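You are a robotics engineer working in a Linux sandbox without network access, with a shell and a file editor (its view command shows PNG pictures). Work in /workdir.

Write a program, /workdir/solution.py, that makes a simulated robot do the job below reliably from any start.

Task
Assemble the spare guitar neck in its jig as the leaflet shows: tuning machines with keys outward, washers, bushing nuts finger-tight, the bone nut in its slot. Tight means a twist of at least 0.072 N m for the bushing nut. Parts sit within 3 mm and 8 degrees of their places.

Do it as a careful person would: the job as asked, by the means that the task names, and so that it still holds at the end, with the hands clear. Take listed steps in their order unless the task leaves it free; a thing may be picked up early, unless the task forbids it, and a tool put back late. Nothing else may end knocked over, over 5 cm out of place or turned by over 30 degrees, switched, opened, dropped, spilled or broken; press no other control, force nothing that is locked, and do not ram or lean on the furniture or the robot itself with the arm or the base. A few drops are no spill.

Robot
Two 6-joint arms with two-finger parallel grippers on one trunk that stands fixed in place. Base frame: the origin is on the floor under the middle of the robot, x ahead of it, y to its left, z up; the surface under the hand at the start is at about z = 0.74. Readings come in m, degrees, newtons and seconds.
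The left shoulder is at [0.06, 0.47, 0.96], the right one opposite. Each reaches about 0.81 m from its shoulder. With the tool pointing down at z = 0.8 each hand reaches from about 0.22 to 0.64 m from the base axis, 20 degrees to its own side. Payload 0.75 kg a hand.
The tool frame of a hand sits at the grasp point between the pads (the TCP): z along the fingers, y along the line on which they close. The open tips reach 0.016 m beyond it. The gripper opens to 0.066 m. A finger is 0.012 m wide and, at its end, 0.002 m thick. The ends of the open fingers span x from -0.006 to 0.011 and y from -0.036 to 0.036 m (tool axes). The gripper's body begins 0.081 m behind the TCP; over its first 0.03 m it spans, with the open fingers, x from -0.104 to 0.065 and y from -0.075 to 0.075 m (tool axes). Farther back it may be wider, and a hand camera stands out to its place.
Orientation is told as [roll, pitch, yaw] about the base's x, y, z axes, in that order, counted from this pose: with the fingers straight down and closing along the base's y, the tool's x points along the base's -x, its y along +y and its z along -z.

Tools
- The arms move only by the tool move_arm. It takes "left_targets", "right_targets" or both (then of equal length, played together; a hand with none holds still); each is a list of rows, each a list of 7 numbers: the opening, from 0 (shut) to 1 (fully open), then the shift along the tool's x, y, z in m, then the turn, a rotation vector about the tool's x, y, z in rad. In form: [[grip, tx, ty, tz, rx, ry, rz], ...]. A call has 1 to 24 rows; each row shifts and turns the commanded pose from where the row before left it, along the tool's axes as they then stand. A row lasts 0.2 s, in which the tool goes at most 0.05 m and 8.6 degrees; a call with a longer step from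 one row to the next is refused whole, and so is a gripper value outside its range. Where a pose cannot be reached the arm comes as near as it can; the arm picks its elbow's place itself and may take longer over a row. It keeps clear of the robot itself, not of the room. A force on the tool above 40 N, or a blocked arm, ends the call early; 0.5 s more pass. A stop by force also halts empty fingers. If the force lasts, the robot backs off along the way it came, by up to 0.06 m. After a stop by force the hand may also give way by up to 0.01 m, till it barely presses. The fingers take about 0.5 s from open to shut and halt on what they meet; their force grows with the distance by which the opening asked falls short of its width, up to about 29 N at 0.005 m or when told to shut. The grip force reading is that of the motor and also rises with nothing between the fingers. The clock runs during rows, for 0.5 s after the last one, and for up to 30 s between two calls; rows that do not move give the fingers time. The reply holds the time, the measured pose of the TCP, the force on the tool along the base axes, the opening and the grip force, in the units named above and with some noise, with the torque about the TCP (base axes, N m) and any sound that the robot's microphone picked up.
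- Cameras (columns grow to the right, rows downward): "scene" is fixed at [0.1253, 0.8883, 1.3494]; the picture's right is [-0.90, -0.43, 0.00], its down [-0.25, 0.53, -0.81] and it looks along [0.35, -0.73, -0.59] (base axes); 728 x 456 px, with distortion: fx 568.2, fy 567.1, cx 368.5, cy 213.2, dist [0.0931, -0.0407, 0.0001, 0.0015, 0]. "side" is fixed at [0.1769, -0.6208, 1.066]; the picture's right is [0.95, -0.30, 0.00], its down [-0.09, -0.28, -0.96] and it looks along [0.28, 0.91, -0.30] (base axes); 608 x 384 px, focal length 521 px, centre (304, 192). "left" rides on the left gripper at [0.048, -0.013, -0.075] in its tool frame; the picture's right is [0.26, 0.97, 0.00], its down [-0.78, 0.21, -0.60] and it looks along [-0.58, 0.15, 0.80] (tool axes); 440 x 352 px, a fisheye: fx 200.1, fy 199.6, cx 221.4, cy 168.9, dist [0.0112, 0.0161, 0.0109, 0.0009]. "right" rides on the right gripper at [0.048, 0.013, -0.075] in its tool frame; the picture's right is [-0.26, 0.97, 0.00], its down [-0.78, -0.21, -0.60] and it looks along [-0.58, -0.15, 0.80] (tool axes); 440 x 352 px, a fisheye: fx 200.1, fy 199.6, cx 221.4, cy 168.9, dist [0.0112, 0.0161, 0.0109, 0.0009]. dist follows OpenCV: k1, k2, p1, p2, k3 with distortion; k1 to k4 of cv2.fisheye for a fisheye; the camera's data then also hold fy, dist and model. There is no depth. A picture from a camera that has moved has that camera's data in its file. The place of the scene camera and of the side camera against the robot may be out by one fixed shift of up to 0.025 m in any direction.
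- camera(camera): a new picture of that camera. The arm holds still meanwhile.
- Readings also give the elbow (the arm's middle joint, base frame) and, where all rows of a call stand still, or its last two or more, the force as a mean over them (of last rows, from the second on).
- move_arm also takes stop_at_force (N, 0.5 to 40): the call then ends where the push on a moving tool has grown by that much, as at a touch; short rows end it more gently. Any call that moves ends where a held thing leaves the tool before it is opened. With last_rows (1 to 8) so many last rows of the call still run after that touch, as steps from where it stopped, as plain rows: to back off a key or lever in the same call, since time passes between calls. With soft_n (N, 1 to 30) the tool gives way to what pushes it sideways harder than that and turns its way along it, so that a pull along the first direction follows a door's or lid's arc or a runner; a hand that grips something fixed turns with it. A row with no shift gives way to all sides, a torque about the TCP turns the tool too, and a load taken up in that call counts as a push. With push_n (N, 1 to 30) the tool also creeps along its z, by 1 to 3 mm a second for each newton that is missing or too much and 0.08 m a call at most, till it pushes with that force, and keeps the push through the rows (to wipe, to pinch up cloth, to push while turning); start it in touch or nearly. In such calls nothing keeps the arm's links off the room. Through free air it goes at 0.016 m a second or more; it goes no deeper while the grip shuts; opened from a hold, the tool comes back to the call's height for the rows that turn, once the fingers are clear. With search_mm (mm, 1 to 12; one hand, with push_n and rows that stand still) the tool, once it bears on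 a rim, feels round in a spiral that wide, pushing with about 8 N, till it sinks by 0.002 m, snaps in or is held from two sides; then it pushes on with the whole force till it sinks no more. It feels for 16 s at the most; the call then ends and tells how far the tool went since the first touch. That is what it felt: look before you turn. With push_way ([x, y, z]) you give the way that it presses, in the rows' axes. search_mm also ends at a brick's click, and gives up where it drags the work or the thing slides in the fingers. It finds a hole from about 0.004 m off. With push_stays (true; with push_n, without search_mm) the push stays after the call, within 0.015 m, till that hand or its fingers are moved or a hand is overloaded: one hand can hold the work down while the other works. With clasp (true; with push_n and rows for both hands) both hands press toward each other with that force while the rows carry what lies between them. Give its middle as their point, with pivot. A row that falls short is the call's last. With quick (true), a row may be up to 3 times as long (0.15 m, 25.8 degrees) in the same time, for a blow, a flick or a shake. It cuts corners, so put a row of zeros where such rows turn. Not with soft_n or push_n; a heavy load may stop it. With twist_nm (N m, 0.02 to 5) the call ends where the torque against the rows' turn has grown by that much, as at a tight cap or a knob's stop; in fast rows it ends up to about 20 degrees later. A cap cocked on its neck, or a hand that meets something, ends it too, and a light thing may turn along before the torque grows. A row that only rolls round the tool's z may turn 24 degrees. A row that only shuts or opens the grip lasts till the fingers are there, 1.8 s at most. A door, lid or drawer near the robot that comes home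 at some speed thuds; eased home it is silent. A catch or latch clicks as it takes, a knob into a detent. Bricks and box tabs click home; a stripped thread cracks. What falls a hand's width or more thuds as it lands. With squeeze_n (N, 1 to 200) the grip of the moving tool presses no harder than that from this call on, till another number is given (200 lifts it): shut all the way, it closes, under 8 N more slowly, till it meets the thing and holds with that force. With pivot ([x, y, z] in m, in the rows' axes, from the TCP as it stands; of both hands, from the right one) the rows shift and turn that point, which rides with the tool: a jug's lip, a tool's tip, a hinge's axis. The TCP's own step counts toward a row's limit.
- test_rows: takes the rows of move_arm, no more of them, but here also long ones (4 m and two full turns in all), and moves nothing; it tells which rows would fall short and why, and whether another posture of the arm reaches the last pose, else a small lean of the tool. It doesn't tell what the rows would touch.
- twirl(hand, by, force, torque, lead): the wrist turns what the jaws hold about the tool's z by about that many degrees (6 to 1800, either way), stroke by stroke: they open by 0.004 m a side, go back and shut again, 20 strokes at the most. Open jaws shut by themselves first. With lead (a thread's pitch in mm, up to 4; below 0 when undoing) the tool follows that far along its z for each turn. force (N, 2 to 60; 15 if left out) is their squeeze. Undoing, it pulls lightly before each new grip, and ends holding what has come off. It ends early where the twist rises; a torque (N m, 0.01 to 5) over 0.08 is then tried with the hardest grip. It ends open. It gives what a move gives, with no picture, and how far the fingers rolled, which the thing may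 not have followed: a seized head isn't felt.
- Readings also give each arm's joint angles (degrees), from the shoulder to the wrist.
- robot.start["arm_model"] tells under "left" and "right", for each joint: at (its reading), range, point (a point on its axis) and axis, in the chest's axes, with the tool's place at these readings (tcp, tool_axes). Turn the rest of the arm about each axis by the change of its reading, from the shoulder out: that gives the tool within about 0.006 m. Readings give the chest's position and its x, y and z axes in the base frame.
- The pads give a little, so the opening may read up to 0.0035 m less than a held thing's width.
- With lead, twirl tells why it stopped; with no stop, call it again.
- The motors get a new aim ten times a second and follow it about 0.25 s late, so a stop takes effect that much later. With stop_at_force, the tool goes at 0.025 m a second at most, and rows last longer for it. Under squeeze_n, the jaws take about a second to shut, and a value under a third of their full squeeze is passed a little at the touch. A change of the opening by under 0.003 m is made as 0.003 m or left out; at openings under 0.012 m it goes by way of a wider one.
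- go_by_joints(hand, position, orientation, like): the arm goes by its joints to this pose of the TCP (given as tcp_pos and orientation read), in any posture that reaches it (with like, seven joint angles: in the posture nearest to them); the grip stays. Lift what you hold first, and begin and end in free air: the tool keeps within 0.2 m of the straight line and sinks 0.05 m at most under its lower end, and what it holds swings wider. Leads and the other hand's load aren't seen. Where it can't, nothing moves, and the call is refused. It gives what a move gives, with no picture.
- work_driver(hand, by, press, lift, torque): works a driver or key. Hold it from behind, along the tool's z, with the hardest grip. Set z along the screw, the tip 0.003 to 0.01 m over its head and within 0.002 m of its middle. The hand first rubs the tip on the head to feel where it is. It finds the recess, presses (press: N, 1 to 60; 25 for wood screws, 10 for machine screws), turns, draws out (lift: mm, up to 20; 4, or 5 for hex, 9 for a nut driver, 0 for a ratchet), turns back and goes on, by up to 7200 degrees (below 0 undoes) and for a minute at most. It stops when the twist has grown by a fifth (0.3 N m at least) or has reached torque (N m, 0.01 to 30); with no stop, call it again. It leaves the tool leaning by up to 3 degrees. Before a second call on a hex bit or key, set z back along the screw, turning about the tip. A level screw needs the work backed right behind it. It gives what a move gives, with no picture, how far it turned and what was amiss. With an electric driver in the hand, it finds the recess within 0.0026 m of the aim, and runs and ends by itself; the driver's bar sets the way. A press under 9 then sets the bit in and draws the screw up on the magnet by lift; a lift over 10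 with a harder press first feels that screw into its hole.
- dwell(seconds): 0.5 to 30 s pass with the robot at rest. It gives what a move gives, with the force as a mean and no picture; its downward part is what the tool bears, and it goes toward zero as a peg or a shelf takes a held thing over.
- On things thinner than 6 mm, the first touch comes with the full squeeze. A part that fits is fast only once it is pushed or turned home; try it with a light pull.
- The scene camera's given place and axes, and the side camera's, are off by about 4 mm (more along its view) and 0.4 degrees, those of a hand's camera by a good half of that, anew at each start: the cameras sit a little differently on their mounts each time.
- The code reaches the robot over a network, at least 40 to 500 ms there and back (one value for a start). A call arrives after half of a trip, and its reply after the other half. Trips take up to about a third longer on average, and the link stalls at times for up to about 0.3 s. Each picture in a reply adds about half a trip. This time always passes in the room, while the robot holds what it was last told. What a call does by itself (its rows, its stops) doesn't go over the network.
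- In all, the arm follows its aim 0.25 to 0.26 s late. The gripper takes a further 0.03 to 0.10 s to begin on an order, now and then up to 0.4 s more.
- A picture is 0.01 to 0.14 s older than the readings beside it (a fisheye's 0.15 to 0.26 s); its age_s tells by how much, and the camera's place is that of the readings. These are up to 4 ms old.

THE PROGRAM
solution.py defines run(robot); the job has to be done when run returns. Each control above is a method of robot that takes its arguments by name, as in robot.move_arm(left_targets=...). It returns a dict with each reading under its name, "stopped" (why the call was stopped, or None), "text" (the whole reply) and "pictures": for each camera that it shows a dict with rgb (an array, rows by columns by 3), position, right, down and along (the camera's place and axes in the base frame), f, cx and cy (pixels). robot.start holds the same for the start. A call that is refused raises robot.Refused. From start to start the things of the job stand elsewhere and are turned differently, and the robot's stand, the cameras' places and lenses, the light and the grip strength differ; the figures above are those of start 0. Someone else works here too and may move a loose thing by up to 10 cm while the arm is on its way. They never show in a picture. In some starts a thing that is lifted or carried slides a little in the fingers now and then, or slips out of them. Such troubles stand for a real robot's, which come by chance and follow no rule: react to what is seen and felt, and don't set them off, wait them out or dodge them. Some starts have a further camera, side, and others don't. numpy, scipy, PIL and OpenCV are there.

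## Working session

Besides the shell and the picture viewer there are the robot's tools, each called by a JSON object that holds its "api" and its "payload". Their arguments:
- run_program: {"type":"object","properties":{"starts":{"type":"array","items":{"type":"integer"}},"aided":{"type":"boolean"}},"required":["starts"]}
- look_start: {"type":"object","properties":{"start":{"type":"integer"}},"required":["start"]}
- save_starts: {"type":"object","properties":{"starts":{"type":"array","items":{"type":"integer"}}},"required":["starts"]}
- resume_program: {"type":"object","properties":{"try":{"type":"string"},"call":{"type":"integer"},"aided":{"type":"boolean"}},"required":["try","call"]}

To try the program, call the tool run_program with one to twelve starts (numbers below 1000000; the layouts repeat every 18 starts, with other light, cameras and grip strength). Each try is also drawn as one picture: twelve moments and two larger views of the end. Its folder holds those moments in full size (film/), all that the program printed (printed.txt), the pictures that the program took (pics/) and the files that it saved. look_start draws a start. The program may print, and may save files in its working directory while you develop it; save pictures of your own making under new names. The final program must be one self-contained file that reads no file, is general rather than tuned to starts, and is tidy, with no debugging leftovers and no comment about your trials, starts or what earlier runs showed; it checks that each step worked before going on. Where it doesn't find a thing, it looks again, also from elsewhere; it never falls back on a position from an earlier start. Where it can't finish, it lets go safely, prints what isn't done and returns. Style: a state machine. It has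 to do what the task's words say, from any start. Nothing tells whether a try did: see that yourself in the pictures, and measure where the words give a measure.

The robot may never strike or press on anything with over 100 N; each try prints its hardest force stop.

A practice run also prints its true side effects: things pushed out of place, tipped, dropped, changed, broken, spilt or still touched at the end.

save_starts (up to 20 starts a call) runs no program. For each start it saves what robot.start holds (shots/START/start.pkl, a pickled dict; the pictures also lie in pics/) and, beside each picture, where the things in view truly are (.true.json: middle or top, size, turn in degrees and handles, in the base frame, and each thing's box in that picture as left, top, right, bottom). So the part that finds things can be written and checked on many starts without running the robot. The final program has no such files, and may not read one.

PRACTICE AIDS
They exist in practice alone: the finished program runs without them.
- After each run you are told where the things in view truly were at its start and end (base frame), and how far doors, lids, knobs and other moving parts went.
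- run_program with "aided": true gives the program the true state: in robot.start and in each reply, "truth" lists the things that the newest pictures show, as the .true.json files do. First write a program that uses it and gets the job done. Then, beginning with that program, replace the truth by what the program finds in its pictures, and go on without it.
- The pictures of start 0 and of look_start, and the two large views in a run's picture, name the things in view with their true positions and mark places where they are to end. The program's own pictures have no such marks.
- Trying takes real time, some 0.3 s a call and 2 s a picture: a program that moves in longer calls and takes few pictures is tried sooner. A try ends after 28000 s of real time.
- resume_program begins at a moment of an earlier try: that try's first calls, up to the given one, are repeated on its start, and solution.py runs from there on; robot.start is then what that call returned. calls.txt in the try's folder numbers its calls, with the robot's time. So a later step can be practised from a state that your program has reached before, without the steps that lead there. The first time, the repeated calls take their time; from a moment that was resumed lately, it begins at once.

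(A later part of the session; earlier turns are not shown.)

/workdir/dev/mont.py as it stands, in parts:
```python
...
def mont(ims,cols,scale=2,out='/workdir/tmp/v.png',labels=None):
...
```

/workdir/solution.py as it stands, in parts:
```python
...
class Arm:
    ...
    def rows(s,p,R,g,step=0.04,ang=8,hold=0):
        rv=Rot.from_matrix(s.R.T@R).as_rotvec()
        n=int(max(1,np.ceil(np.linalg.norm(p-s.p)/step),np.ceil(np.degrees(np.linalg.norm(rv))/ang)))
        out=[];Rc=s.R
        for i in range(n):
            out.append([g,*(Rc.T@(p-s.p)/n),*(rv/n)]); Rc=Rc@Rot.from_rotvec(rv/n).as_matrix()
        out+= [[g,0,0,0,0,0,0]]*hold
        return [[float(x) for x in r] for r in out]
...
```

View /workdir/tmp/v.png

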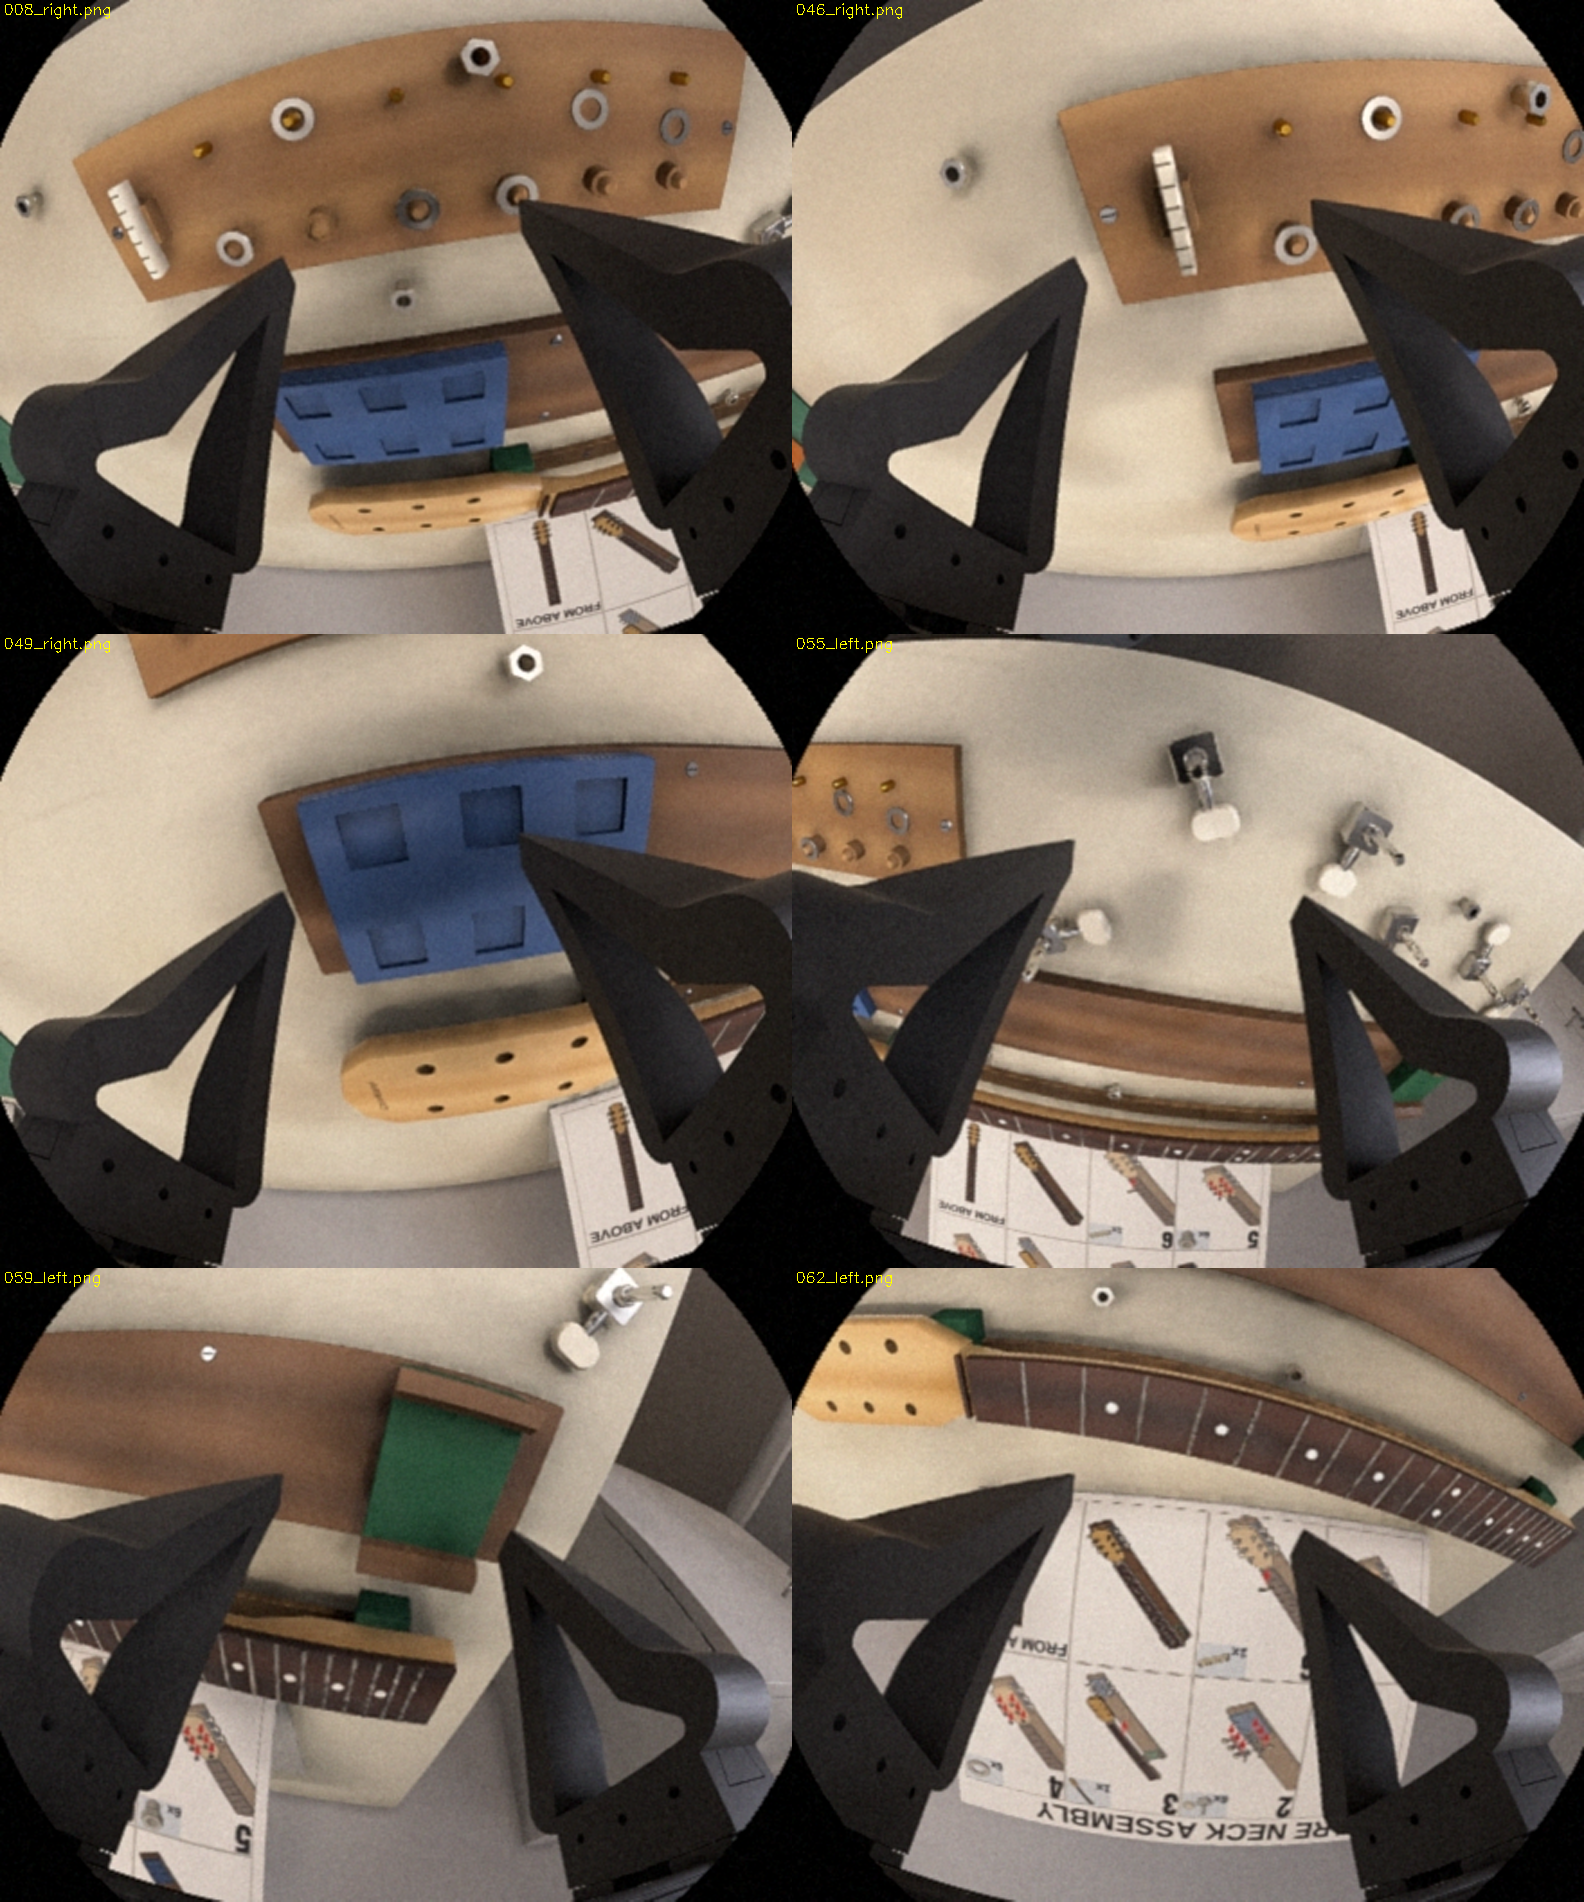

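```bash
cd /workdir; pip list 2>/dev/null | head -40; which gcc g++ cc clang; cat > dev/cam0.py <<'E'
import numpy as np, cv2, pickle, json, glob
class Cam:
    def __init__(s,p):
        s.t=np.array(p['position'],float); R=np.array([p['right'],p['down'],p['along']],float).T
        u,_,v=np.linalg.svd(R); s.R=u@v
        s.f=p['f']; s.fy=p.get('fy',p['f']); s.cx=p['cx']; s.cy=p['cy']; s.d=np.array(p.get('dist',[0,0,0,0,0.]),float); s.fish=p.get('model')=='fisheye'
        s.img=p['rgb'][...,::-1].copy()
    def proj(s,P,R=None,t=None):
        R=s.R if R is None else R; t=s.t if t is None else t
        X=(np.asarray(P,float)-t)@R
        x,y,z=X[...,0],X[...,1],X[...,2]
        if s.fish:
            r=np.hypot(x,y)+1e-12; th=np.arctan2(r,z); t2=th*th; k=s.d
            sc=th*(1+t2*(k[0]+t2*(k[1]+t2*(k[2]+t2*k[3]))))/r
            return np.stack([s.f*x*sc+s.cx,s.fy*y*sc+s.cy],-1)
        x=x/z;y=y/z;r2=x*x+y*y;k1,k2,p1,p2,k3=s.d
        g=1+r2*(k1+r2*(k2+r2*k3))
        return np.stack([s.f*(x*g+2*p1*x*y+p2*(r2+2*x*x))+s.cx,s.fy*(y*g+p1*(r2+2*y*y)+2*p2*x*y)+s.cy],-1)
    def ray(s,uv):
        uv=np.asarray(uv,float); x=(uv[...,0]-s.cx)/s.f; y=(uv[...,1]-s.cy)/s.fy
        if s.fish:
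            rd=np.hypot(x,y)+1e-12; th=rd.copy(); k=s.d
            for i in range(12):
                t2=th*th; th=rd/(1+t2*(k[0]+t2*(k[1]+t2*(k[2]+t2*k[3]))))
            d=np.stack([np.sin(th)*x/rd,np.sin(th)*y/rd,np.cos(th)],-1)
        else:
            xx,yy=x.copy(),y.copy();k1,k2,p1,p2,k3=s.d
            for i in range(12):
                r2=xx*xx+yy*yy; g=1+r2*(k1+r2*(k2+r2*k3)); xx,yy=(x-2*p1*xx*yy-p2*(r2+2*xx*xx))/g,(y-p1*(r2+2*yy*yy)-2*p2*xx*yy)/g
            d=np.stack([xx,yy,np.ones_like(xx)],-1); d/=np.linalg.norm(d,axis=-1,keepdims=True)
        return d@s.R.T
    def hit(s,uv,z):
        d=s.ray(uv); return s.t+d*((z-s.t[2])/d[...,2])[...,None]
    def ortho(s,x0,x1,y0,y1,z,res=0.0005,grid=0):
        # rows: x increasing downwards, cols: y increasing to the right
        X,Y=np.meshgrid(np.arange(x0,x1,res),np.arange(y0,y1,res),indexing='ij')
        uv=s.proj(np.stack([X,Y,np.full_like(X,z)],-1)).astype(np.float32)
        o=cv2.remap(s.img,uv[...,0],uv[...,1],cv2.INTER_CUBIC)
        if grid:
            for x in np.arange(np.ceil(x0/grid)*grid,x1,grid):
                r=int(round((x-x0)/res)); o[r:r+1,::4]=(0,0,255); cv2.putText(o,'%.0f'%(x*1000),(0,r),0,0.4,(0,255,255))
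            for y in np.arange(np.ceil(y0/grid)*grid,y1,grid):
                c=int(round((y-y0)/res)); o[::4,c:c+1]=(0,0,255); cv2.putText(o,'%.0f'%(y*1000),(c,10),0,0.4,(0,255,255))
        return o
def start(s): return pickle.load(open(f'/workdir/shots/{s}/start.pkl','rb'))
def truth(s,c='scene'): return json.load(open(f'/workdir/shots/{s}/pics/000_{c}.true.json'))['things']
E
cd dev; python3 - <<'E'
from cam0 import *
from scipy.optimize import least_squares
from scipy.spatial.transform import Rotation as Rot
d=start(17); c=Cam(d['pictures']['scene'])
T=[t for t in truth(17) if 'box' in t and t['name'] in('washer','bushing nut','bone nut')]
P=np.array([t['centre'] for t in T]); U=np.array([[(t['box'][0]+t['box'][2])/2,(t['box'][1]+t['box'][3])/2] for t in T])
print(np.round(c.proj(P)-U,1).tolist())
r=least_squares(lambda x:np.r_[(c.proj(P,t=c.t+x)-U).ravel(),x[2]*100],np.zeros(3)); print(r.x,r.fun.std()); c.t+=r.x
cv2.imwrite('../tmp/v.png',c.ortho(0.28,0.80,-0.22,0.68,0.75,0.0005,0.05))
E
```

```text
[[1.3, 0.2], [1.1, -0.1], [1.4, -0.5], [1.3, -0.3], [1.7, -0.2], [2.1, -0.4], [2.1, 0.0], [1.4, -0.4], [2.6, -0.4]]
[-0.00088661  0.0022208  -0.00629463] 0.24270785043809154which: no gcc in (/usr/local/sbin:/usr/local/bin:/usr/sbin:/usr/bin:/sbin:/bin)
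which: no g++ in (/usr/local/sbin:/usr/local/bin:/usr/sbin:/usr/bin:/sbin:/bin)
which: no cc in (/usr/local/sbin:/usr/local/bin:/usr/sbin:/usr/bin:/sbin:/bin)
which: no clang in (/usr/local/sbin:/usr/local/bin:/usr/sbin:/usr/bin:/sbin:/bin)
```

View /workdir/tmp/v.png

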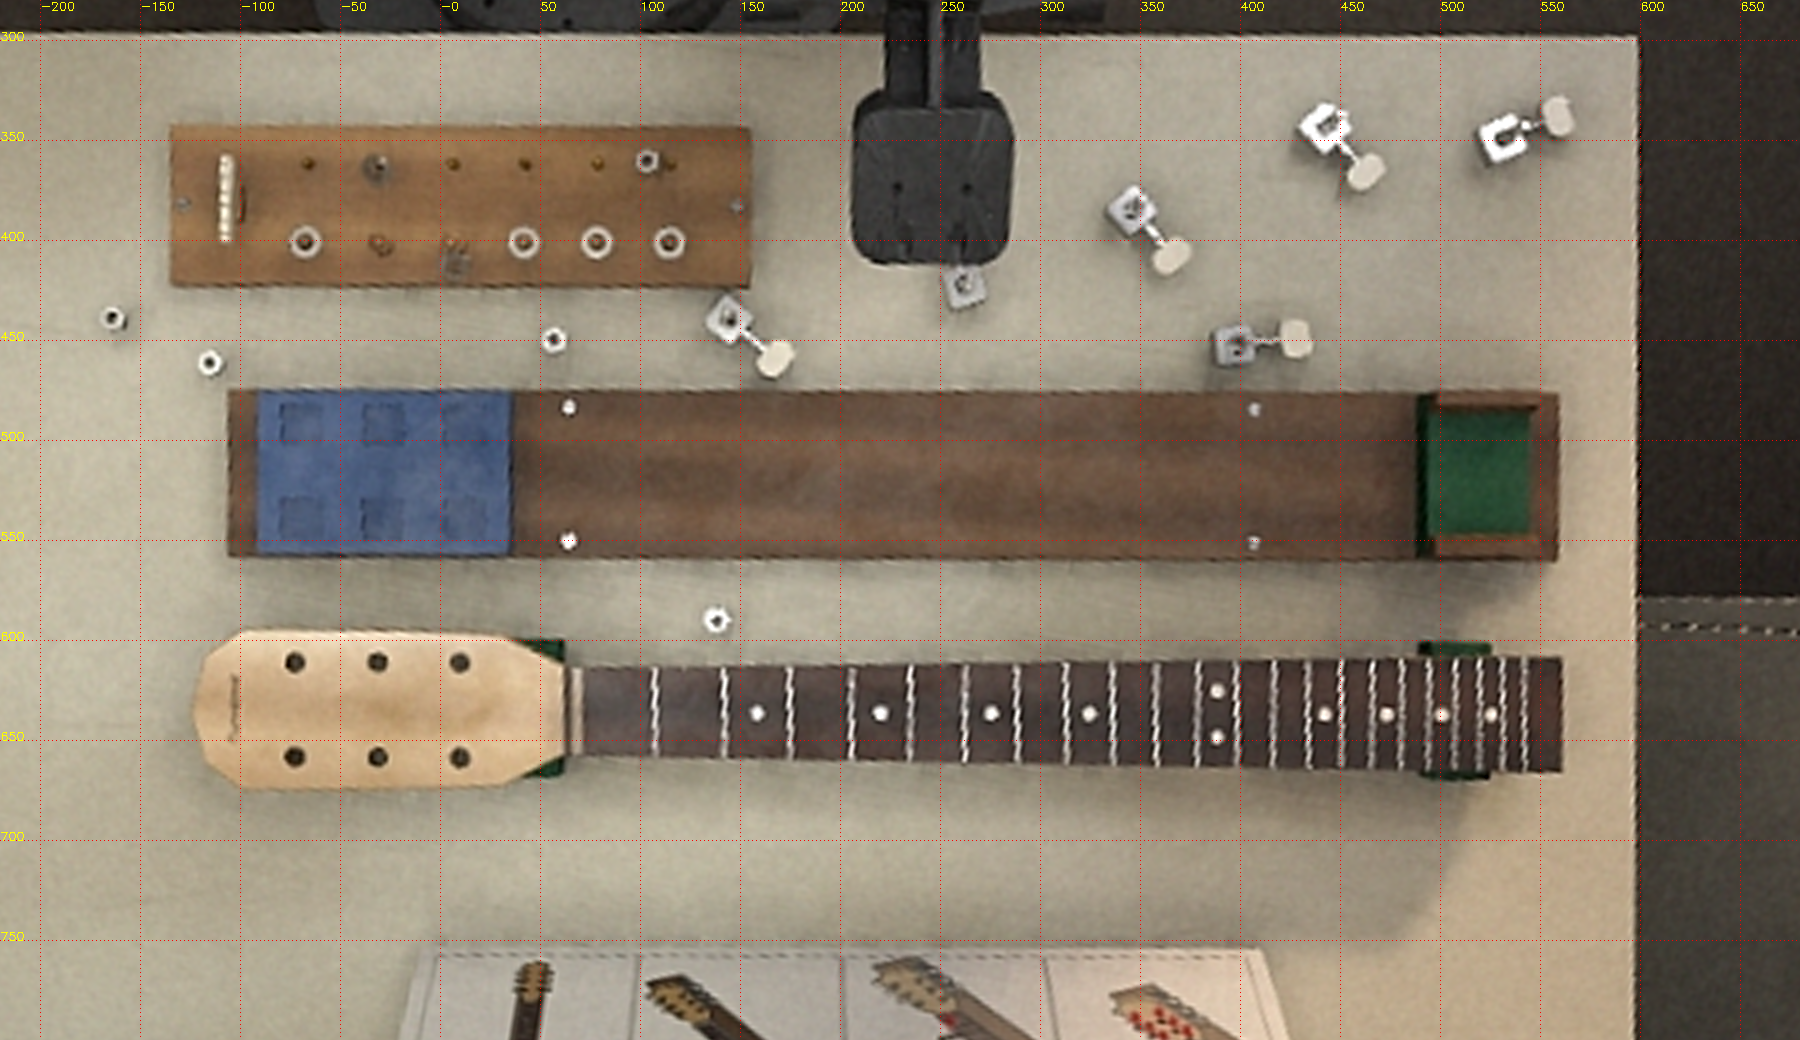

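```bash
cd /workdir
cat > dev/kin0.py <<'E'
import numpy as np
from scipy.spatial.transform import Rotation as Rot
R0=np.diag([-1.,1.,-1.])
def rpy2R(o): return Rot.from_euler('xyz',o,degrees=True).as_matrix()@R0
def R2rpy(R): return Rot.from_matrix(R@R0).as_euler('xyz',degrees=True)
def Rz(a): c,s=np.cos(a),np.sin(a); return np.array([[c,-s,0],[s,c,0],[0,0,1]])
def Ry(a): c,s=np.cos(a),np.sin(a); return np.array([[c,0,s],[0,1,0],[-s,0,c]])
def Rx(a): c,s=np.cos(a),np.sin(a); return np.array([[1,0,0],[0,c,-s],[0,s,c]])
SG={'left':-1,'right':1}
TOOL=np.array([0,0,0.1997])
def sh(side): return np.array([0.06,-0.47*SG[side],0.96])
def fk(side,q,full=False):
    A=Rz(q[0]); e=sh(side)+A@Ry(q[1])@[0.06,0,0.3]; B=A@Ry(q[1]+q[2]); w=e+B[:,2]*0.3
    R=B@Rz(q[3])@Ry(q[4])@Rz(q[5]); p=w+R@TOOL
    return (p,R,e,w) if full else (p,R)
def ik(side,p,R):
    w=p-R@TOOL-sh(side); az=np.arctan2(w[1],w[0]); r=np.hypot(w[0],w[1]); d=np.hypot(r,w[2]); a=np.hypot(.06,.3); b=.3; o=np.arctan2(.06,.3)
    c=(d*d-a*a-b*b)/(2*a*b)
    if c>1: return None
    g=np.arccos(c); q1=np.arctan2(r,w[2])-np.arctan2(b*np.sin(g),a+b*np.cos(g))-o; q2=g+o
    M=(Rz(az)@Ry(q1+q2)).T@R
    return np.array([az,q1,q2,np.arctan2(M[1,2],M[0,2]),np.arccos(np.clip(M[2,2],-1,1)),np.arctan2(M[2,1],-M[2,0])])
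def qread(side,r):
    j=np.radians(r[side+'_joint angles']); s=SG[side]
    return np.array([s*j[0],j[1],j[3],s*j[4],j[5],s*j[6]])
def qfine(side,r):
    from scipy.optimize import least_squares
    q0=qread(side,r); P=np.array(r[side+'_tcp_pos']); E=np.array(r[side+'_elbow']); Rm=rpy2R(r[side+'_orientation'])
    def f(q):
        p,R,e,w=fk(side,q,True)
        return np.r_[(q-q0)/5e-4,(p-P)/5e-5,(e-E)/5e-5,Rot.from_matrix(R@Rm.T).as_rotvec()/5e-4]
    return least_squares(f,q0,method='lm').x
def lean(az,tilt,roll=0):
    return Rz(np.radians(az))@Ry(np.radians(180-tilt))@Rz(np.radians(roll))
E
cd dev; python3 - <<'E'
from kin0 import *
import pickle
L=pickle.load(open('../runs/002_start0/log.pkl','rb'))
D=[]
for e in L:
    if e['kind']!='move': continue
    s=e['side']; r=e['reply']; q=qread(s,r); p,R,el,w=fk(s,q,True)
    D.append(np.r_[R.T@(r[s+'_tcp_pos']-p)*1000,(r[s+'_elbow']-el)*1000])
D=np.array(D); print(D.mean(0).round(2),D.std(0).round(2))
for e in L:
    if e['kind']!='move': continue
    s=e['side']; r=e['reply']; qc=ik(s,e['p'],e['R'])
    if qc is not None: print(np.degrees(qfine(s,r)-qc).round(2),r[s+'_ft_force'],r[s+'_wrist_torque'])
E
```

```text
[-0.06 -0.2  -0.42 -0.13 -0.08  0.38] [0.25 0.24 0.32 0.36 0.33 0.39]
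[ 0.09 -0.32 -0.96  0.08  0.72  0.03] [1.1, 1.9, 2.2] [-0.08, 0.0, -0.06]
[ 0.1  -0.32 -0.66  0.07  0.43 -0.02] [1.3, 2.5, 2.4] [-0.09, 0.03, -0.09]
[ 0.09 -0.31 -0.62  0.09  0.44 -0.03] [1.1, 1.3, 1.7] [-0.09, 0.0, -0.11]
[ 0.09 -0.3  -0.6   0.08  0.45 -0.07] [1.3, 1.3, 2.3] [-0.09, 0.01, -0.06]
[-0.29  0.28 -1.01  0.11  0.99 -0.71] [-10.3, -14.0, 0.9] [0.06, -0.01, 0.12]
[-0.16  0.23 -0.99  0.05  0.96 -0.51] [-9.5, -13.5, 0.6] [0.06, 0.0, 0.09]
[-0.09  0.18 -0.78  0.08  0.81 -0.43] [-11.0, -15.1, 1.5] [0.09, -0.01, 0.03]
[-0.01 -0.03 -0.39  0.07  0.6  -0.35] [-10.1, -13.4, 0.9] [0.04, -0.05, 0.07]
[ 0.08  0.01 -0.3   0.06  0.47 -0.27] [-11.8, -13.8, 2.1] [0.09, 0.01, 0.03]
[ 0.14  0.25 -0.84  0.1   0.79 -0.2 ] [-9.5, -13.3, 1.6] [0.04, -0.02, -0.01]
[ 0.06  0.55 -1.42  0.09  0.96 -0.28] [-1.4, -1.9, 1.4] [-0.07, 0.07, 0.0]
[-0.02  0.77 -1.63  0.08  0.83 -0.36] [5.8, 8.0, 0.8] [-0.05, 0.06, 0.01]
[-0.11  0.98 -1.79  0.07  0.95 -0.44] [6.9, 7.2, 0.6] [-0.06, 0.08, 0.1]
[-0.18  1.17 -1.72  0.07  0.88 -0.42] [6.5, 8.7, -0.1] [-0.01, -0.01, 0.07]
[-0.26  1.29 -1.69  0.08  0.89 -0.45] [9.1, 11.1, -0.8] [-0.09, 0.04, 0.08]
[-0.3   1.01 -1.14  0.09  0.64 -0.45] [3.7, 3.9, -1.0] [0.02, -0.06, 0.08]
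[-0.28  0.69 -0.52  0.03  0.32 -0.46] [3.2, 3.7, -0.4] [0.08, 0.0, 0.07]
[-0.27  0.4  -0.21  0.12  0.5  -0.49] [-6.0, -11.2, 0.5] [0.06, -0.05, 0.07]
[-0.3   0.11 -0.19  0.11  0.47 -0.49] [-8.6, -13.1, 1.4] [0.11, -0.03, 0.06]
[-0.26 -0.   -0.32  0.1   0.53 -0.44] [-10.2, -15.1, 0.9] [0.06, -0.02, 0.08]
[-0.18  0.47 -1.32  0.12  0.99 -0.38] [-2.2, -5.0, 0.1] [-0.04, 0.07, 0.06]
[-0.11  0.76 -1.44  0.15  0.83 -0.31] [5.6, 8.0, 0.0] [-0.08, 0.09, 0.0]
[-0.05  1.05 -1.49  0.13  0.82 -0.26] [8.3, 9.4, -0.6] [-0.07, 0.05, 0.04]
[ 0.01  1.32 -1.4   0.13  0.8  -0.2 ] [9.8, 13.2, -1.9] [-0.03, 0.06, -0.04]
[ 0.11  1.45 -1.41 -0.02  0.7  -0.1 ] [9.7, 13.7, -2.5] [-0.04, 0.06, -0.06]
[ 0.11  1.5  -1.11 -0.01  0.53 -0.1 ] [10.8, 16.1, -3.8] [-0.08, 0.06, -0.04]
[ 0.11  1.57 -1.07 -0.01  0.43 -0.1 ] [9.7, 14.6, -2.6] [-0.06, 0.04, -0.05]
[ 0.11  1.62 -0.99 -0.01  0.36 -0.11] [6.9, 9.3, -3.2] [0.08, -0.03, 0.0]
[ 0.12  1.69 -0.96  0.02  0.32 -0.1 ] [8.4, 11.7, -2.7] [0.12, -0.04, -0.04]
[ 0.12  1.61 -0.89 -0.05  0.23 -0.1 ] [9.6, 14.0, -3.6] [0.07, -0.04, -0.06]
[ 0.12  1.52 -0.96 -0.04  0.52 -0.1 ] [4.0, 5.9, -3.8] [0.06, -0.02, -0.06]
[ 0.12  1.43 -0.87 -0.05  0.42 -0.1 ] [10.6, 13.7, -2.5] [-0.04, 0.08, -0.03]
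[ 0.12  1.35 -0.93 -0.05  0.54 -0.1 ] [9.5, 12.9, -2.4] [-0.09, 0.05, -0.02]
[ 0.11  1.26 -0.97 -0.04  0.51 -0.1 ] [7.3, 9.7, -2.2] [-0.07, 0.03, -0.07]
[ 0.12  1.18 -1.03 -0.08  0.65 -0.09] [6.2, 8.6, -2.5] [-0.05, 0.08, -0.06]
[ 0.13  1.07 -0.75  0.09  0.3   0.06] [8.2, 8.9, -2.9] [-0.06, -0.04, -0.06]
[  8.28 -15.67  29.05   0.49 -13.81   7.93] [5.1, 3.7, -0.4] [-0.08, 0.0, 0.11]
[-0.23 -0.72 -0.48 -0.21  0.44 -0.1 ] [1.5, -1.8, 2.2] [0.07, 0.01, 0.04]
[-0.22  0.8  -0.44 -1.01 -0.16  0.38] [6.2, -0.4, -3.0] [0.03, 0.1, 0.02]
[-0.39 -0.    0.65 -1.09 -0.26  0.08] [-8.7, -1.6, 1.7] [0.03, -0.03, 0.07]
[ 0.24  0.08 -0.31 -0.75  0.63  0.61] [-11.3, 7.3, -0.4] [-0.07, -0.01, -0.1]
```

{"api": "save_starts", "payload": {"starts": [18,36,23,41,29,1013]}}

```text
shots/18: start.pkl, pics/000_scene.true.json, pics/000_right.true.json, pics/000_left.true.json, pics/000_side.true.json
shots/36: start.pkl, pics/000_scene.true.json, pics/000_right.true.json, pics/000_left.true.json, pics/000_side.true.json
shots/23: start.pkl, pics/000_scene.true.json, pics/000_right.true.json, pics/000_left.true.json, pics/000_side.true.json
shots/41: start.pkl, pics/000_scene.true.json, pics/000_right.true.json, pics/000_left.true.json, pics/000_side.true.json
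shots/29: start.pkl, pics/000_scene.true.json, pics/000_right.true.json, pics/000_left.true.json, pics/000_side.true.json
shots/1013: start.pkl, pics/000_scene.true.json, pics/000_right.true.json, pics/000_left.true.json, pics/000_side.true.json
```

```bash
cd /workdir; python3 - <<'E'
import json,pickle
for s in [0,18,36,5,23,41,1013,11,29]:
    T=json.load(open(f'shots/{s}/pics/000_scene.true.json'))['things']; d=pickle.load(open(f'shots/{s}/start.pkl','rb'))
    print(s,[(t['centre'][:2],t['yaw']) for t in T[:4]],d['left_tcp_pos'],{c:(p['position'].round(2).tolist(),p['f'],p['cx']) for c,p in d['pictures'].items() if c!='right'})
E
cat dev/kin0.py > dev/base1.py; cat >> dev/base1.py <<'E'
import pickle,time
LOG=[]
class Arm:
    def __init__(s,robot,side):
        s.r=robot; s.side=side; s.last=robot.start
        s.p=np.array(s.last[side+'_tcp_pos']); s.R=rpy2R(s.last[side+'_orientation']); s.g=1.0
    def log(s,kind,r,tag=''):
        r=dict(r); r.pop('text',None)
        LOG.append(dict(kind=kind,side=s.side,p=s.p,R=s.R,g=s.g,reply=r,tag=tag))
    def sync(s,p,R,tag=''):
        s.last=s.r.go_by_joints(hand=s.side,position=[float(x) for x in p],orientation=[float(x) for x in R2rpy(R)])
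        s.p,s.R=np.array(p,float),R; s.log('sync',s.last,tag)
    def row(s,p,R,g):
        r=[g,*(s.R.T@(p-s.p)),*Rot.from_matrix(s.R.T@R).as_rotvec()]; s.p,s.R,s.g=p,R,g
        return [float(x) for x in r]
    def send(s,rows,tag='',**kw):
        for i in range(0,len(rows),24):
            s.last=s.r.move_arm(**{s.side+'_targets':rows[i:i+24]},**kw)
        s.log('move',s.last,tag); return s.last
    def go(s,p,R=None,g=None,step=0.04,hold=0,tag='',**kw):
        p=np.array(p,float); R=s.R if R is None else R; g=s.g if g is None else g
        p0,Rb=s.p,s.R; rv=Rot.from_matrix(Rb.T@R).as_rotvec()
        n=int(max(1,np.ceil(np.linalg.norm(p-p0)/step),np.ceil(np.degrees(np.linalg.norm(rv))/8)))
        P=[(p0+(p-p0)*k/n,Rb@Rot.from_rotvec(rv*k/n).as_matrix()) for k in range(1,n+1)]
        assert all(ik(s.side,*x) is not None for x in P),(p,'reach')
        return s.send([s.row(*x,g) for x in P]+[[g,0,0,0,0,0,0]]*hold,tag,**kw)
    def goq(s,q,**kw): return s.go(*fk(s.side,q),**kw)
    def look(s,cam=None,tag=''):
        r=s.r.camera(camera=cam or s.side); s.log('cam',dict(s.last,**{k:v for k,v in r.items() if k!='text'}),tag); return r
def save(): pickle.dump(LOG,open('log.pkl','wb'))
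E
cat dev/base1.py > solution.py; cat >> solution.py <<'E'
def run(robot):
  try:
    L=Arm(robot,'left'); R=Arm(robot,'right')
    L.sync([0.35,0.30,0.98],R0); R.sync([0.35,-0.1,0.95],R0)
    R.go([0.47,-0.04,0.84],lean(45,25))
    q0=ik('right',R.p,R.R); print(np.degrees(q0))
    r=R.look(); print(list(r))
    for j in range(6):
        amp=[1.6,2.4,3.2,3.2,3.2,3.2][j]
        seq=list(range(1,9))+list(range(7,-9,-1))+list(range(-7,1))
        for k,i in enumerate(seq):
            q=q0.copy(); q[j]+=np.radians(amp*i/8); R.goq(q,hold=1,tag=('tri',j,i))
            if k in (7,15,23,31): R.look(tag=('tri',j,i))
    for p,az,t,ro in [([0.40,-0.05,0.83],0,0,0),([0.40,-0.05,0.83],90,0,0),([0.40,-0.08,0.83],-60,0,0),([0.40,-0.08,0.83],160,0,0),([0.36,0.0,0.82],50,10,0),([0.42,0.05,0.84],50,25,0),([0.5,0.03,0.82],45,35,0),
        ([0.54,0.0,0.81],45,35,0),([0.54,0.0,0.82],10,40,0),([0.54,0.0,0.82],80,40,0),([0.54,-0.06,0.83],40,25,0),([0.54,-0.06,0.84],40,25,90),([0.54,-0.06,0.84],40,25,165),([0.54,-0.06,0.84],40,25,-90),([0.61,-0.06,0.86],40,40,0),([0.62,-0.02,0.86],40,45,-90),([0.45,-0.12,0.9],90,20,0),([0.48,-0.15,0.82],90,40,0),([0.38,-0.17,0.80],90,40,0),([0.35,-0.2,0.92],40,0,0)]:
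        R.go(p,lean(az,t,ro),hold=2); R.look(tag='s')
        if t==40 and az==80: R.look('scene'); R.look('side')
    R.go([0.33,-0.33,0.95],lean(20,0,0))
    for p,az,t,ro in [([0.38,0.3,0.86],0,0,0),([0.40,0.45,0.84],0,0,0),([0.5,0.5,0.84],0,0,0),([0.5,0.5,0.84],90,0,0),([0.52,0.5,0.84],160,0,0),([0.52,0.42,0.84],60,20,0),([0.58,0.42,0.86],0,0,0),([0.58,0.3,0.86],-90,0,0),([0.6,0.45,0.86],-160,0,0),([0.6,0.2,0.86],-90,30,0),([0.42,0.15,0.84],-90,0,0),([0.40,0.1,0.82],-45,0,0),([0.40,0.05,0.82],-90,0,0),([0.40,0.05,0.82],-170,0,0),([0.42,0.05,0.82],60,0,0),([0.53,0.0,0.82],-45,35,0),([0.53,-0.06,0.83],-48,45,0),([0.53,0.0,0.83],-45,35,90),([0.53,0.0,0.84],-45,35,160),([0.6,0.07,0.86],-40,35,90),([0.6,0.07,0.86],-40,35,-90),([0.4,0.25,0.98],-30,0,0)]:
        L.go(p,lean(az,t,ro),hold=2); L.look(tag='s')
  finally: save()
E
```

```text
0 [([0.633, 0.215], -90.0), ([0.39, 0.483], 97.0), ([0.383, 0.117], -96.0), ([0.358, 0.346], -98.0)] [0.3515, 0.2265, 1.0642] {'scene': ([0.13, 0.89, 1.35], 568.2, 368.5), 'left': ([0.31, 0.21, 1.14], 200.1, 221.4), 'side': ([0.18, -0.62, 1.07], 521.2, 304.0)}
18 [([0.633, 0.215], -90.0), ([0.39, 0.483], 97.0), ([0.383, 0.117], -96.0), ([0.358, 0.346], -98.0)] [0.4277, 0.3638, 0.9875] {'scene': ([0.16, 0.82, 1.47], 572.9, 368.5), 'left': ([0.38, 0.35, 1.06], 200.1, 221.4), 'side': ([0.72, -0.42, 1.47], 487.7, 304.0)}
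36 [([0.633, 0.215], -90.0), ([0.39, 0.483], 97.0), ([0.383, 0.117], -96.0), ([0.358, 0.346], -98.0)] [0.327, 0.261, 1.0374] {'scene': ([0.13, -0.61, 1.05], 636.7, 368.5), 'left': ([0.28, 0.25, 1.11], 200.1, 221.4), 'side': ([0.1, 0.82, 1.44], 488.8, 304.0)}
5 [([0.533, 0.115], -90.0), ([0.33, 0.478], -96.0), ([0.284, 0.026], -83.0), ([0.256, 0.248], 80.0)] [0.3058, 0.1786, 1.0681] {'scene': ([0.09, -0.65, 1.23], 636.7, 368.5), 'left': ([0.26, 0.17, 1.14], 200.1, 221.4), 'side': ([-0.4, -0.79, 2.04], 527.5, 304.0)}
23 [([0.533, 0.115], -90.0), ([0.33, 0.478], -96.0), ([0.284, 0.026], -83.0), ([0.256, 0.248], 80.0)] [0.3613, 0.2093, 1.0196] {'scene': ([0.63, -0.65, 1.13], 548.6, 368.5), 'left': ([0.32, 0.2, 1.09], 200.1, 221.4), 'side': ([0.09, 0.8, 1.4], 468.6, 304.0)}
41 [([0.533, 0.115], -90.0), ([0.33, 0.478], -96.0), ([0.284, 0.026], -83.0), ([0.256, 0.248], 80.0)] [0.3156, 0.1602, 1.0466] {'scene': ([0.51, -0.51, 1.48], 541.1, 368.5), 'left': ([0.27, 0.15, 1.12], 200.1, 221.4), 'side': ([0.11, 0.82, 1.39], 461.4, 304.0)}
1013 [([0.533, 0.115], -90.0), ([0.33, 0.478], -96.0), ([0.284, 0.026], -83.0), ([0.256, 0.248], 80.0)] [0.3645, 0.2043, 1.0148] {'scene': ([0.23, -0.71, 1.08], 619.2, 368.5), 'left': ([0.32, 0.19, 1.09], 200.1, 221.4), 'side': ([0.71, -0.48, 1.4], 441.6, 304.0)}
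11 [([0.633, 0.215], -90.0), ([0.408, 0.401], 125.0), ([0.374, 0.122], -97.0), ([0.406, 0.533], -68.0)] [0.2976, 0.1923, 1.082] {'scene': ([-0.19, -0.43, 1.12], 636.7, 368.5), 'left': ([0.25, 0.18, 1.16], 200.1, 221.4), 'side': ([0.15, 0.84, 1.42], 466.4, 304.0)}
29 [([0.633, 0.215], -90.0), ([0.408, 0.401], 125.0), ([0.374, 0.122], -97.0), ([0.406, 0.533], -68.0)] [0.3814, 0.3297, 1.0333] {'scene': ([0.12, -0.6, 1.26], 615.2, 368.5), 'left': ([0.34, 0.32, 1.11], 200.1, 221.4), 'side': ([0.2, 0.86, 1.43], 480.2, 304.0)}
```

{"api": "run_program", "payload": {"starts": [0]}}

```text
start 0: the program ran to its end; ended at 382 s after 308 calls; force stops 0; side effects: none; picture: runs/004_start0/film.png
truly, at the start (base frame, m): guitar neck middle [0.633, 0.215, 0.775], turned -90.0 degrees; tuning machine middle [0.39, 0.483, 0.76], turned 97.0 degrees; washer middle [0.383, 0.117, 0.749], turned -96.0 degrees; tuning machine middle [0.358, 0.346, 0.76], turned -98.0 degrees; washer middle [0.375, 0.076, 0.749], turned -71.0 degrees; tuning machine middle [0.436, 0.217, 0.76], turned 27.0 degrees; washer middle [0.403, 0.043, 0.757], turned -90.0 degrees; tuning machine middle [0.403, 0.398, 0.76], turned -80.0 degrees; washer middle [0.403, 0.007, 0.757], turned -90.0 degrees; tuning machine middle [0.433, 0.559, 0.76], turned -110.0 degrees; washer middle [0.363, -0.029, 0.749], turned -91.0 degrees; tuning machine middle [0.347, 0.27, 0.76], turned -62.0 degrees; washer middle [0.403, -0.065, 0.757], turned -90.0 degrees; bone nut middle [0.383, -0.103, 0.76], turned -90.0 degrees; bushing nut middle [0.364, 0.44, 0.746], turned 124.0 degrees; bushing nut middle [0.604, 0.255, 0.746], turned -33.0 degrees
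truly, at the end (base frame, m): guitar neck middle [0.633, 0.215, 0.775], turned -90.0 degrees; tuning machine middle [0.39, 0.483, 0.76], turned 97.0 degrees; washer middle [0.383, 0.117, 0.749], turned -96.0 degrees; tuning machine middle [0.358, 0.346, 0.76], turned -98.0 degrees; washer middle [0.375, 0.076, 0.749], turned -71.0 degrees; tuning machine middle [0.436, 0.217, 0.76], turned 27.0 degrees; washer middle [0.403, 0.043, 0.757], turned -90.0 degrees; tuning machine middle [0.403, 0.398, 0.76], turned -80.0 degrees; washer middle [0.403, 0.007, 0.757], turned -90.0 degrees; tuning machine middle [0.433, 0.559, 0.76], turned -110.0 degrees; washer middle [0.363, -0.029, 0.749], turned -91.0 degrees; tuning machine middle [0.347, 0.27, 0.76], turned -62.0 degrees; washer middle [0.403, -0.065, 0.757], turned -90.0 degrees; bone nut middle [0.383, -0.103, 0.76], turned -90.0 degrees; bushing nut middle [0.364, 0.44, 0.746], turned 124.0 degrees; bushing nut middle [0.604, 0.255, 0.746], turned -33.0 degrees
[46.58971731 40.13551182 75.47833111 -1.05840847 39.39939928  2.25875149]
['stopped', 'text', 'taken', 'pictures']
```

```bash
cd /workdir/dev; python3 -c "import matplotlib" ; cat > plot.py <<'E'
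import cv2,numpy as np
COL=[(255,0,0),(0,160,0),(0,0,255),(200,0,200),(0,160,200),(160,160,0),(0,0,0),(120,120,120)]
def plot(series,title='',size=(520,330),dots=True,line=True):
    W,H=size; im=np.full((H,W,3),255,np.uint8)
    xs=np.concatenate([np.asarray(s[0],float) for s in series]); ys=np.concatenate([np.asarray(s[1],float) for s in series])
    x0,x1,y0,y1=np.nanmin(xs),np.nanmax(xs)+1e-9,np.nanmin(ys),np.nanmax(ys)+1e-9
    f=lambda x,y:(int(45+(x-x0)/(x1-x0)*(W-55)),int(H-20-(y-y0)/(y1-y0)*(H-40)))
    def ticks(a,b):
        st=10**np.floor(np.log10((b-a)/4)); st*=[m for m in (1,2,5,10) if (b-a)/(st*m)<9][0]; return np.arange(np.ceil(a/st)*st,b,st)
    for t in ticks(x0,x1): cv2.line(im,f(t,y0),f(t,y1),(225,225,225)); cv2.putText(im,'%g'%round(t,6),(f(t,y0)[0]-8,H-4),0,0.38,(0,0,0))
    for t in ticks(y0,y1): cv2.line(im,f(x0,t),f(x1,t),(225,225,225)); cv2.putText(im,'%g'%round(t,6),(1,f(x0,t)[1]+4),0,0.38,(0,0,0))
    for k,s in enumerate(series):
        P=[f(x,y) for x,y in zip(s[0],s[1]) if np.isfinite(x+y)]
        if line: cv2.polylines(im,[np.array(P)],False,COL[k%8],1,cv2.LINE_AA)
        if dots:
            for p in P: cv2.circle(im,p,2,COL[k%8],-1)
    cv2.putText(im,title,(50,13),0,0.45,(0,0,0)); return im
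E
python3 - <<'E'
from kin0 import *; from plot import *; from mont import mont
import pickle
L=pickle.load(open('../runs/004_start0/log.pkl','rb'))
ims=[]
for j in range(6):
    E=[e for e in L if e['kind']=='move' and e['tag'] and e['tag'][1]==j]
    qc=np.degrees([ik('right',e['p'],e['R']) for e in E]); qm=np.degrees([qfine('right',e['reply']) for e in E])
    ims.append(plot([(qc[:,j]-qc[-1,j],qm[:,k]-qc[:,k]) for k in range(6)],'joint %d: err vs cmd (b,g,r,m,y,c)'%j))
mont(ims,3,1)
for e in L:
    if e['kind']=='sync' or (e['kind']=='move' and not e['tag']):
        s=e['side']; qc=ik(s,e['p'],e['R']); print(s[0],np.degrees(qc).round(0),np.degrees(qfine(s,e['reply'])-qc).round(2))
E
```

```text
l [-30.  -2. 108.   0.  74. -30.] [-0.31  1.36 -0.22  0.01  0.36 -0.16]
r [52. 24. 78.  0. 78. 52.] [ 0.14  2.02 -0.23  0.15  0.3  -0.11]
r [47. 40. 75. -1. 39.  2.] [ 0.24  0.34  1.25 -0.05  0.3   0.26]
r [51. 46. 63.  0. 71. 51.] [-0.18  0.49  0.82 -0.12  0.21 -0.08]
r [ 51.  46.  63.   0.  71. -39.] [-0.16  0.64  0.58 -0.04  0.15  0.18]
r [ 49.  41.  72.  -0.  67. 109.] [ 0.48  1.95  0.04 -0.14  0.02 -0.29]
r [  49.   41.   72.   -0.   67. -111.] [1.9000e-01 1.8400e+00 1.5000e-01 2.4000e-01 4.0000e-02 2.8599e+02]
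r [58. 43. 71. -2. 56.  9.] [ -9.12  -0.43   1.73   2.21  10.85 166.36]
r [56. 48. 60. -4. 47.  8.] [ -7.22 -10.57  21.43   3.98  29.   167.35]
r [49. 52. 60. -5. 33.  8.] [-7.0000e-02 -1.4620e+01  2.2260e+01  5.5900e+00  4.3020e+01  1.6783e+02]
r [44. 54. 57.  1. 33. -1.] [  5.73 -17.01  24.87   0.78  42.88 176.53]
r [ 52.  58.  51. -37.  46.  62.] [ -1.74 -20.51  31.75  39.36  30.62 113.51]
r [ 37.  58.  50.  37.  47. -63.] [ 28.57 -27.75  52.33 -78.98  10.51 220.82]
r [41. 49. 61. -0. 45.  1.] [ 21.73 -21.57  35.73 -10.34  11.52 166.85]
r [41. 48. 61. -0. 46. 91.] [ 21.39 -20.86  36.08  -9.85  10.64  84.26]
r [ 41.  48.  61.  -0.  46. 166.] [ 21.12 -20.85  35.99  -9.49  10.3    9.31]
r [ 41.  48.  61.  -0.  46. -89.] [ 20.9  -20.9   35.97  -9.22  10.69 264.35]
r [36. 51. 56.  5. 33. -7.] [ 25.03 -24.26  40.55 -13.34  24.3  182.2 ]
r [ 38.  58.  46.   2.  32. -93.] [ 18.97 -29.91  51.06 -11.56  27.48 175.97]
r [ 36.  29.  81.  19.  59. -62.] [ 26.28  -8.54   3.24 -42.7   -9.95 199.19]
r [  25.   37.   92.   54.   46. -103.] [ 47.29   7.25 -34.94 -92.88  26.41 254.2 ]
r [  28.   27.  118.   71.   37. -122.] [  41.49   34.97  -99.01 -108.14   50.97  259.49]
r [ 43.  12. 102.   0.  66.   3.] [ 16.73   9.31 -30.5    1.16 -17.52 162.96]
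r [ 27.  -6. 119.  -0.  67.   7.] [ 35.24  28.73 -54.51  -0.49 -13.6  167.71]
l [-28.  12. 115.   0.  53. -28.] [-0.55  0.48  0.22  0.02 -0.05 -0.34]
l [ -3.  12. 121.   0.  48.  -3.] [-0.43  0.5  -0.05  0.05  0.21 -0.45]
l [ 4. 27. 96. -0. 57.  4.] [-0.22  0.29  1.25  0.13 -0.21 -0.2 ]
l [  4.  27.  96.   0.  57. -86.] [-0.23  0.47  0.78 -0.1  -0.24  0.41]
l [   4.   30.   90.    0.   60. -156.] [-0.04  0.31  1.16  0.02 -0.3   0.26]
l [-14.  28.  97.  25.  53. -89.] [ 0.19  1.77 -0.21 -0.53  0.45 -0.07]
l [-5. 40. 69.  0. 72. -5.] [-0.27  0.51  0.95 -0.05 -0.05 -0.33]
l [-18.  45.  58.  -0.  77.  72.] [ 0.18  0.59  1.01 -0.05  0.08 -0.51]
l [ -2.  44.  61.  -0.  75. 158.] [-0.15  1.6   0.93  0.04  0.02 -0.11]
l [-17.  52.  51. -30.  71.  81.] [0.05 0.57 0.53 0.39 0.21 0.2 ]
l [-42.  33.  84.  -0.  63.  48.] [-0.09  1.7   0.54 -0.17 -0.41  0.51]
l [-47.  39.  78.  -0.  63.  -2.] [ 0.22  0.36  1.18 -0.08 -0.03  0.29]
l [-51.  46.  64.  -0.  70.  39.] [ 0.04  0.53  1.08  0.08 -0.09 -0.7 ]
l [-51.  46.  64.  -0.  70. 119.] [-0.03  0.72  0.78  0.16 -0.43 -0.48]
l [ -49.   49.   58.    0.   73. -109.] [-1.2400e+00 -1.4500e+00  4.8800e+00  2.0000e-02 -2.0800e+00  2.8443e+02]
l [-45.  52.  61.  -0.  33.   0.] [ -5.69  -3.58   1.71   0.78  38.59 174.98]
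l [-49.  57.  52.   1.  25.  -1.] [ -2.21  -8.69   9.73   0.64  46.76 176.43]
l [-45.  51.  60.   0.  34.  90.] [-5.67 -2.38  1.86  1.63 38.45 85.27]
l [-45.  50.  60.   0.  35. 160.] [-5.75 -1.53  2.25  1.93 37.22 15.23]
l [-36.  50.  56.  -4.  39.  96.] [ -7.48  10.12 -19.64   8.88  46.6   13.64]
l [-36.  50.  56.  -4.  39. -84.] [ -7.41  10.16 -18.63   8.95  45.96 258.55]
l [-33.  10.  92.  -0.  77.  -3.] [-10.33  50.28 -54.97   5.11   7.03 177.99]Traceback (most recent call last):
  File "<string>", line 1, in <module>
    import matplotlib
ModuleNotFoundError: No module named 'matplotlib'
```

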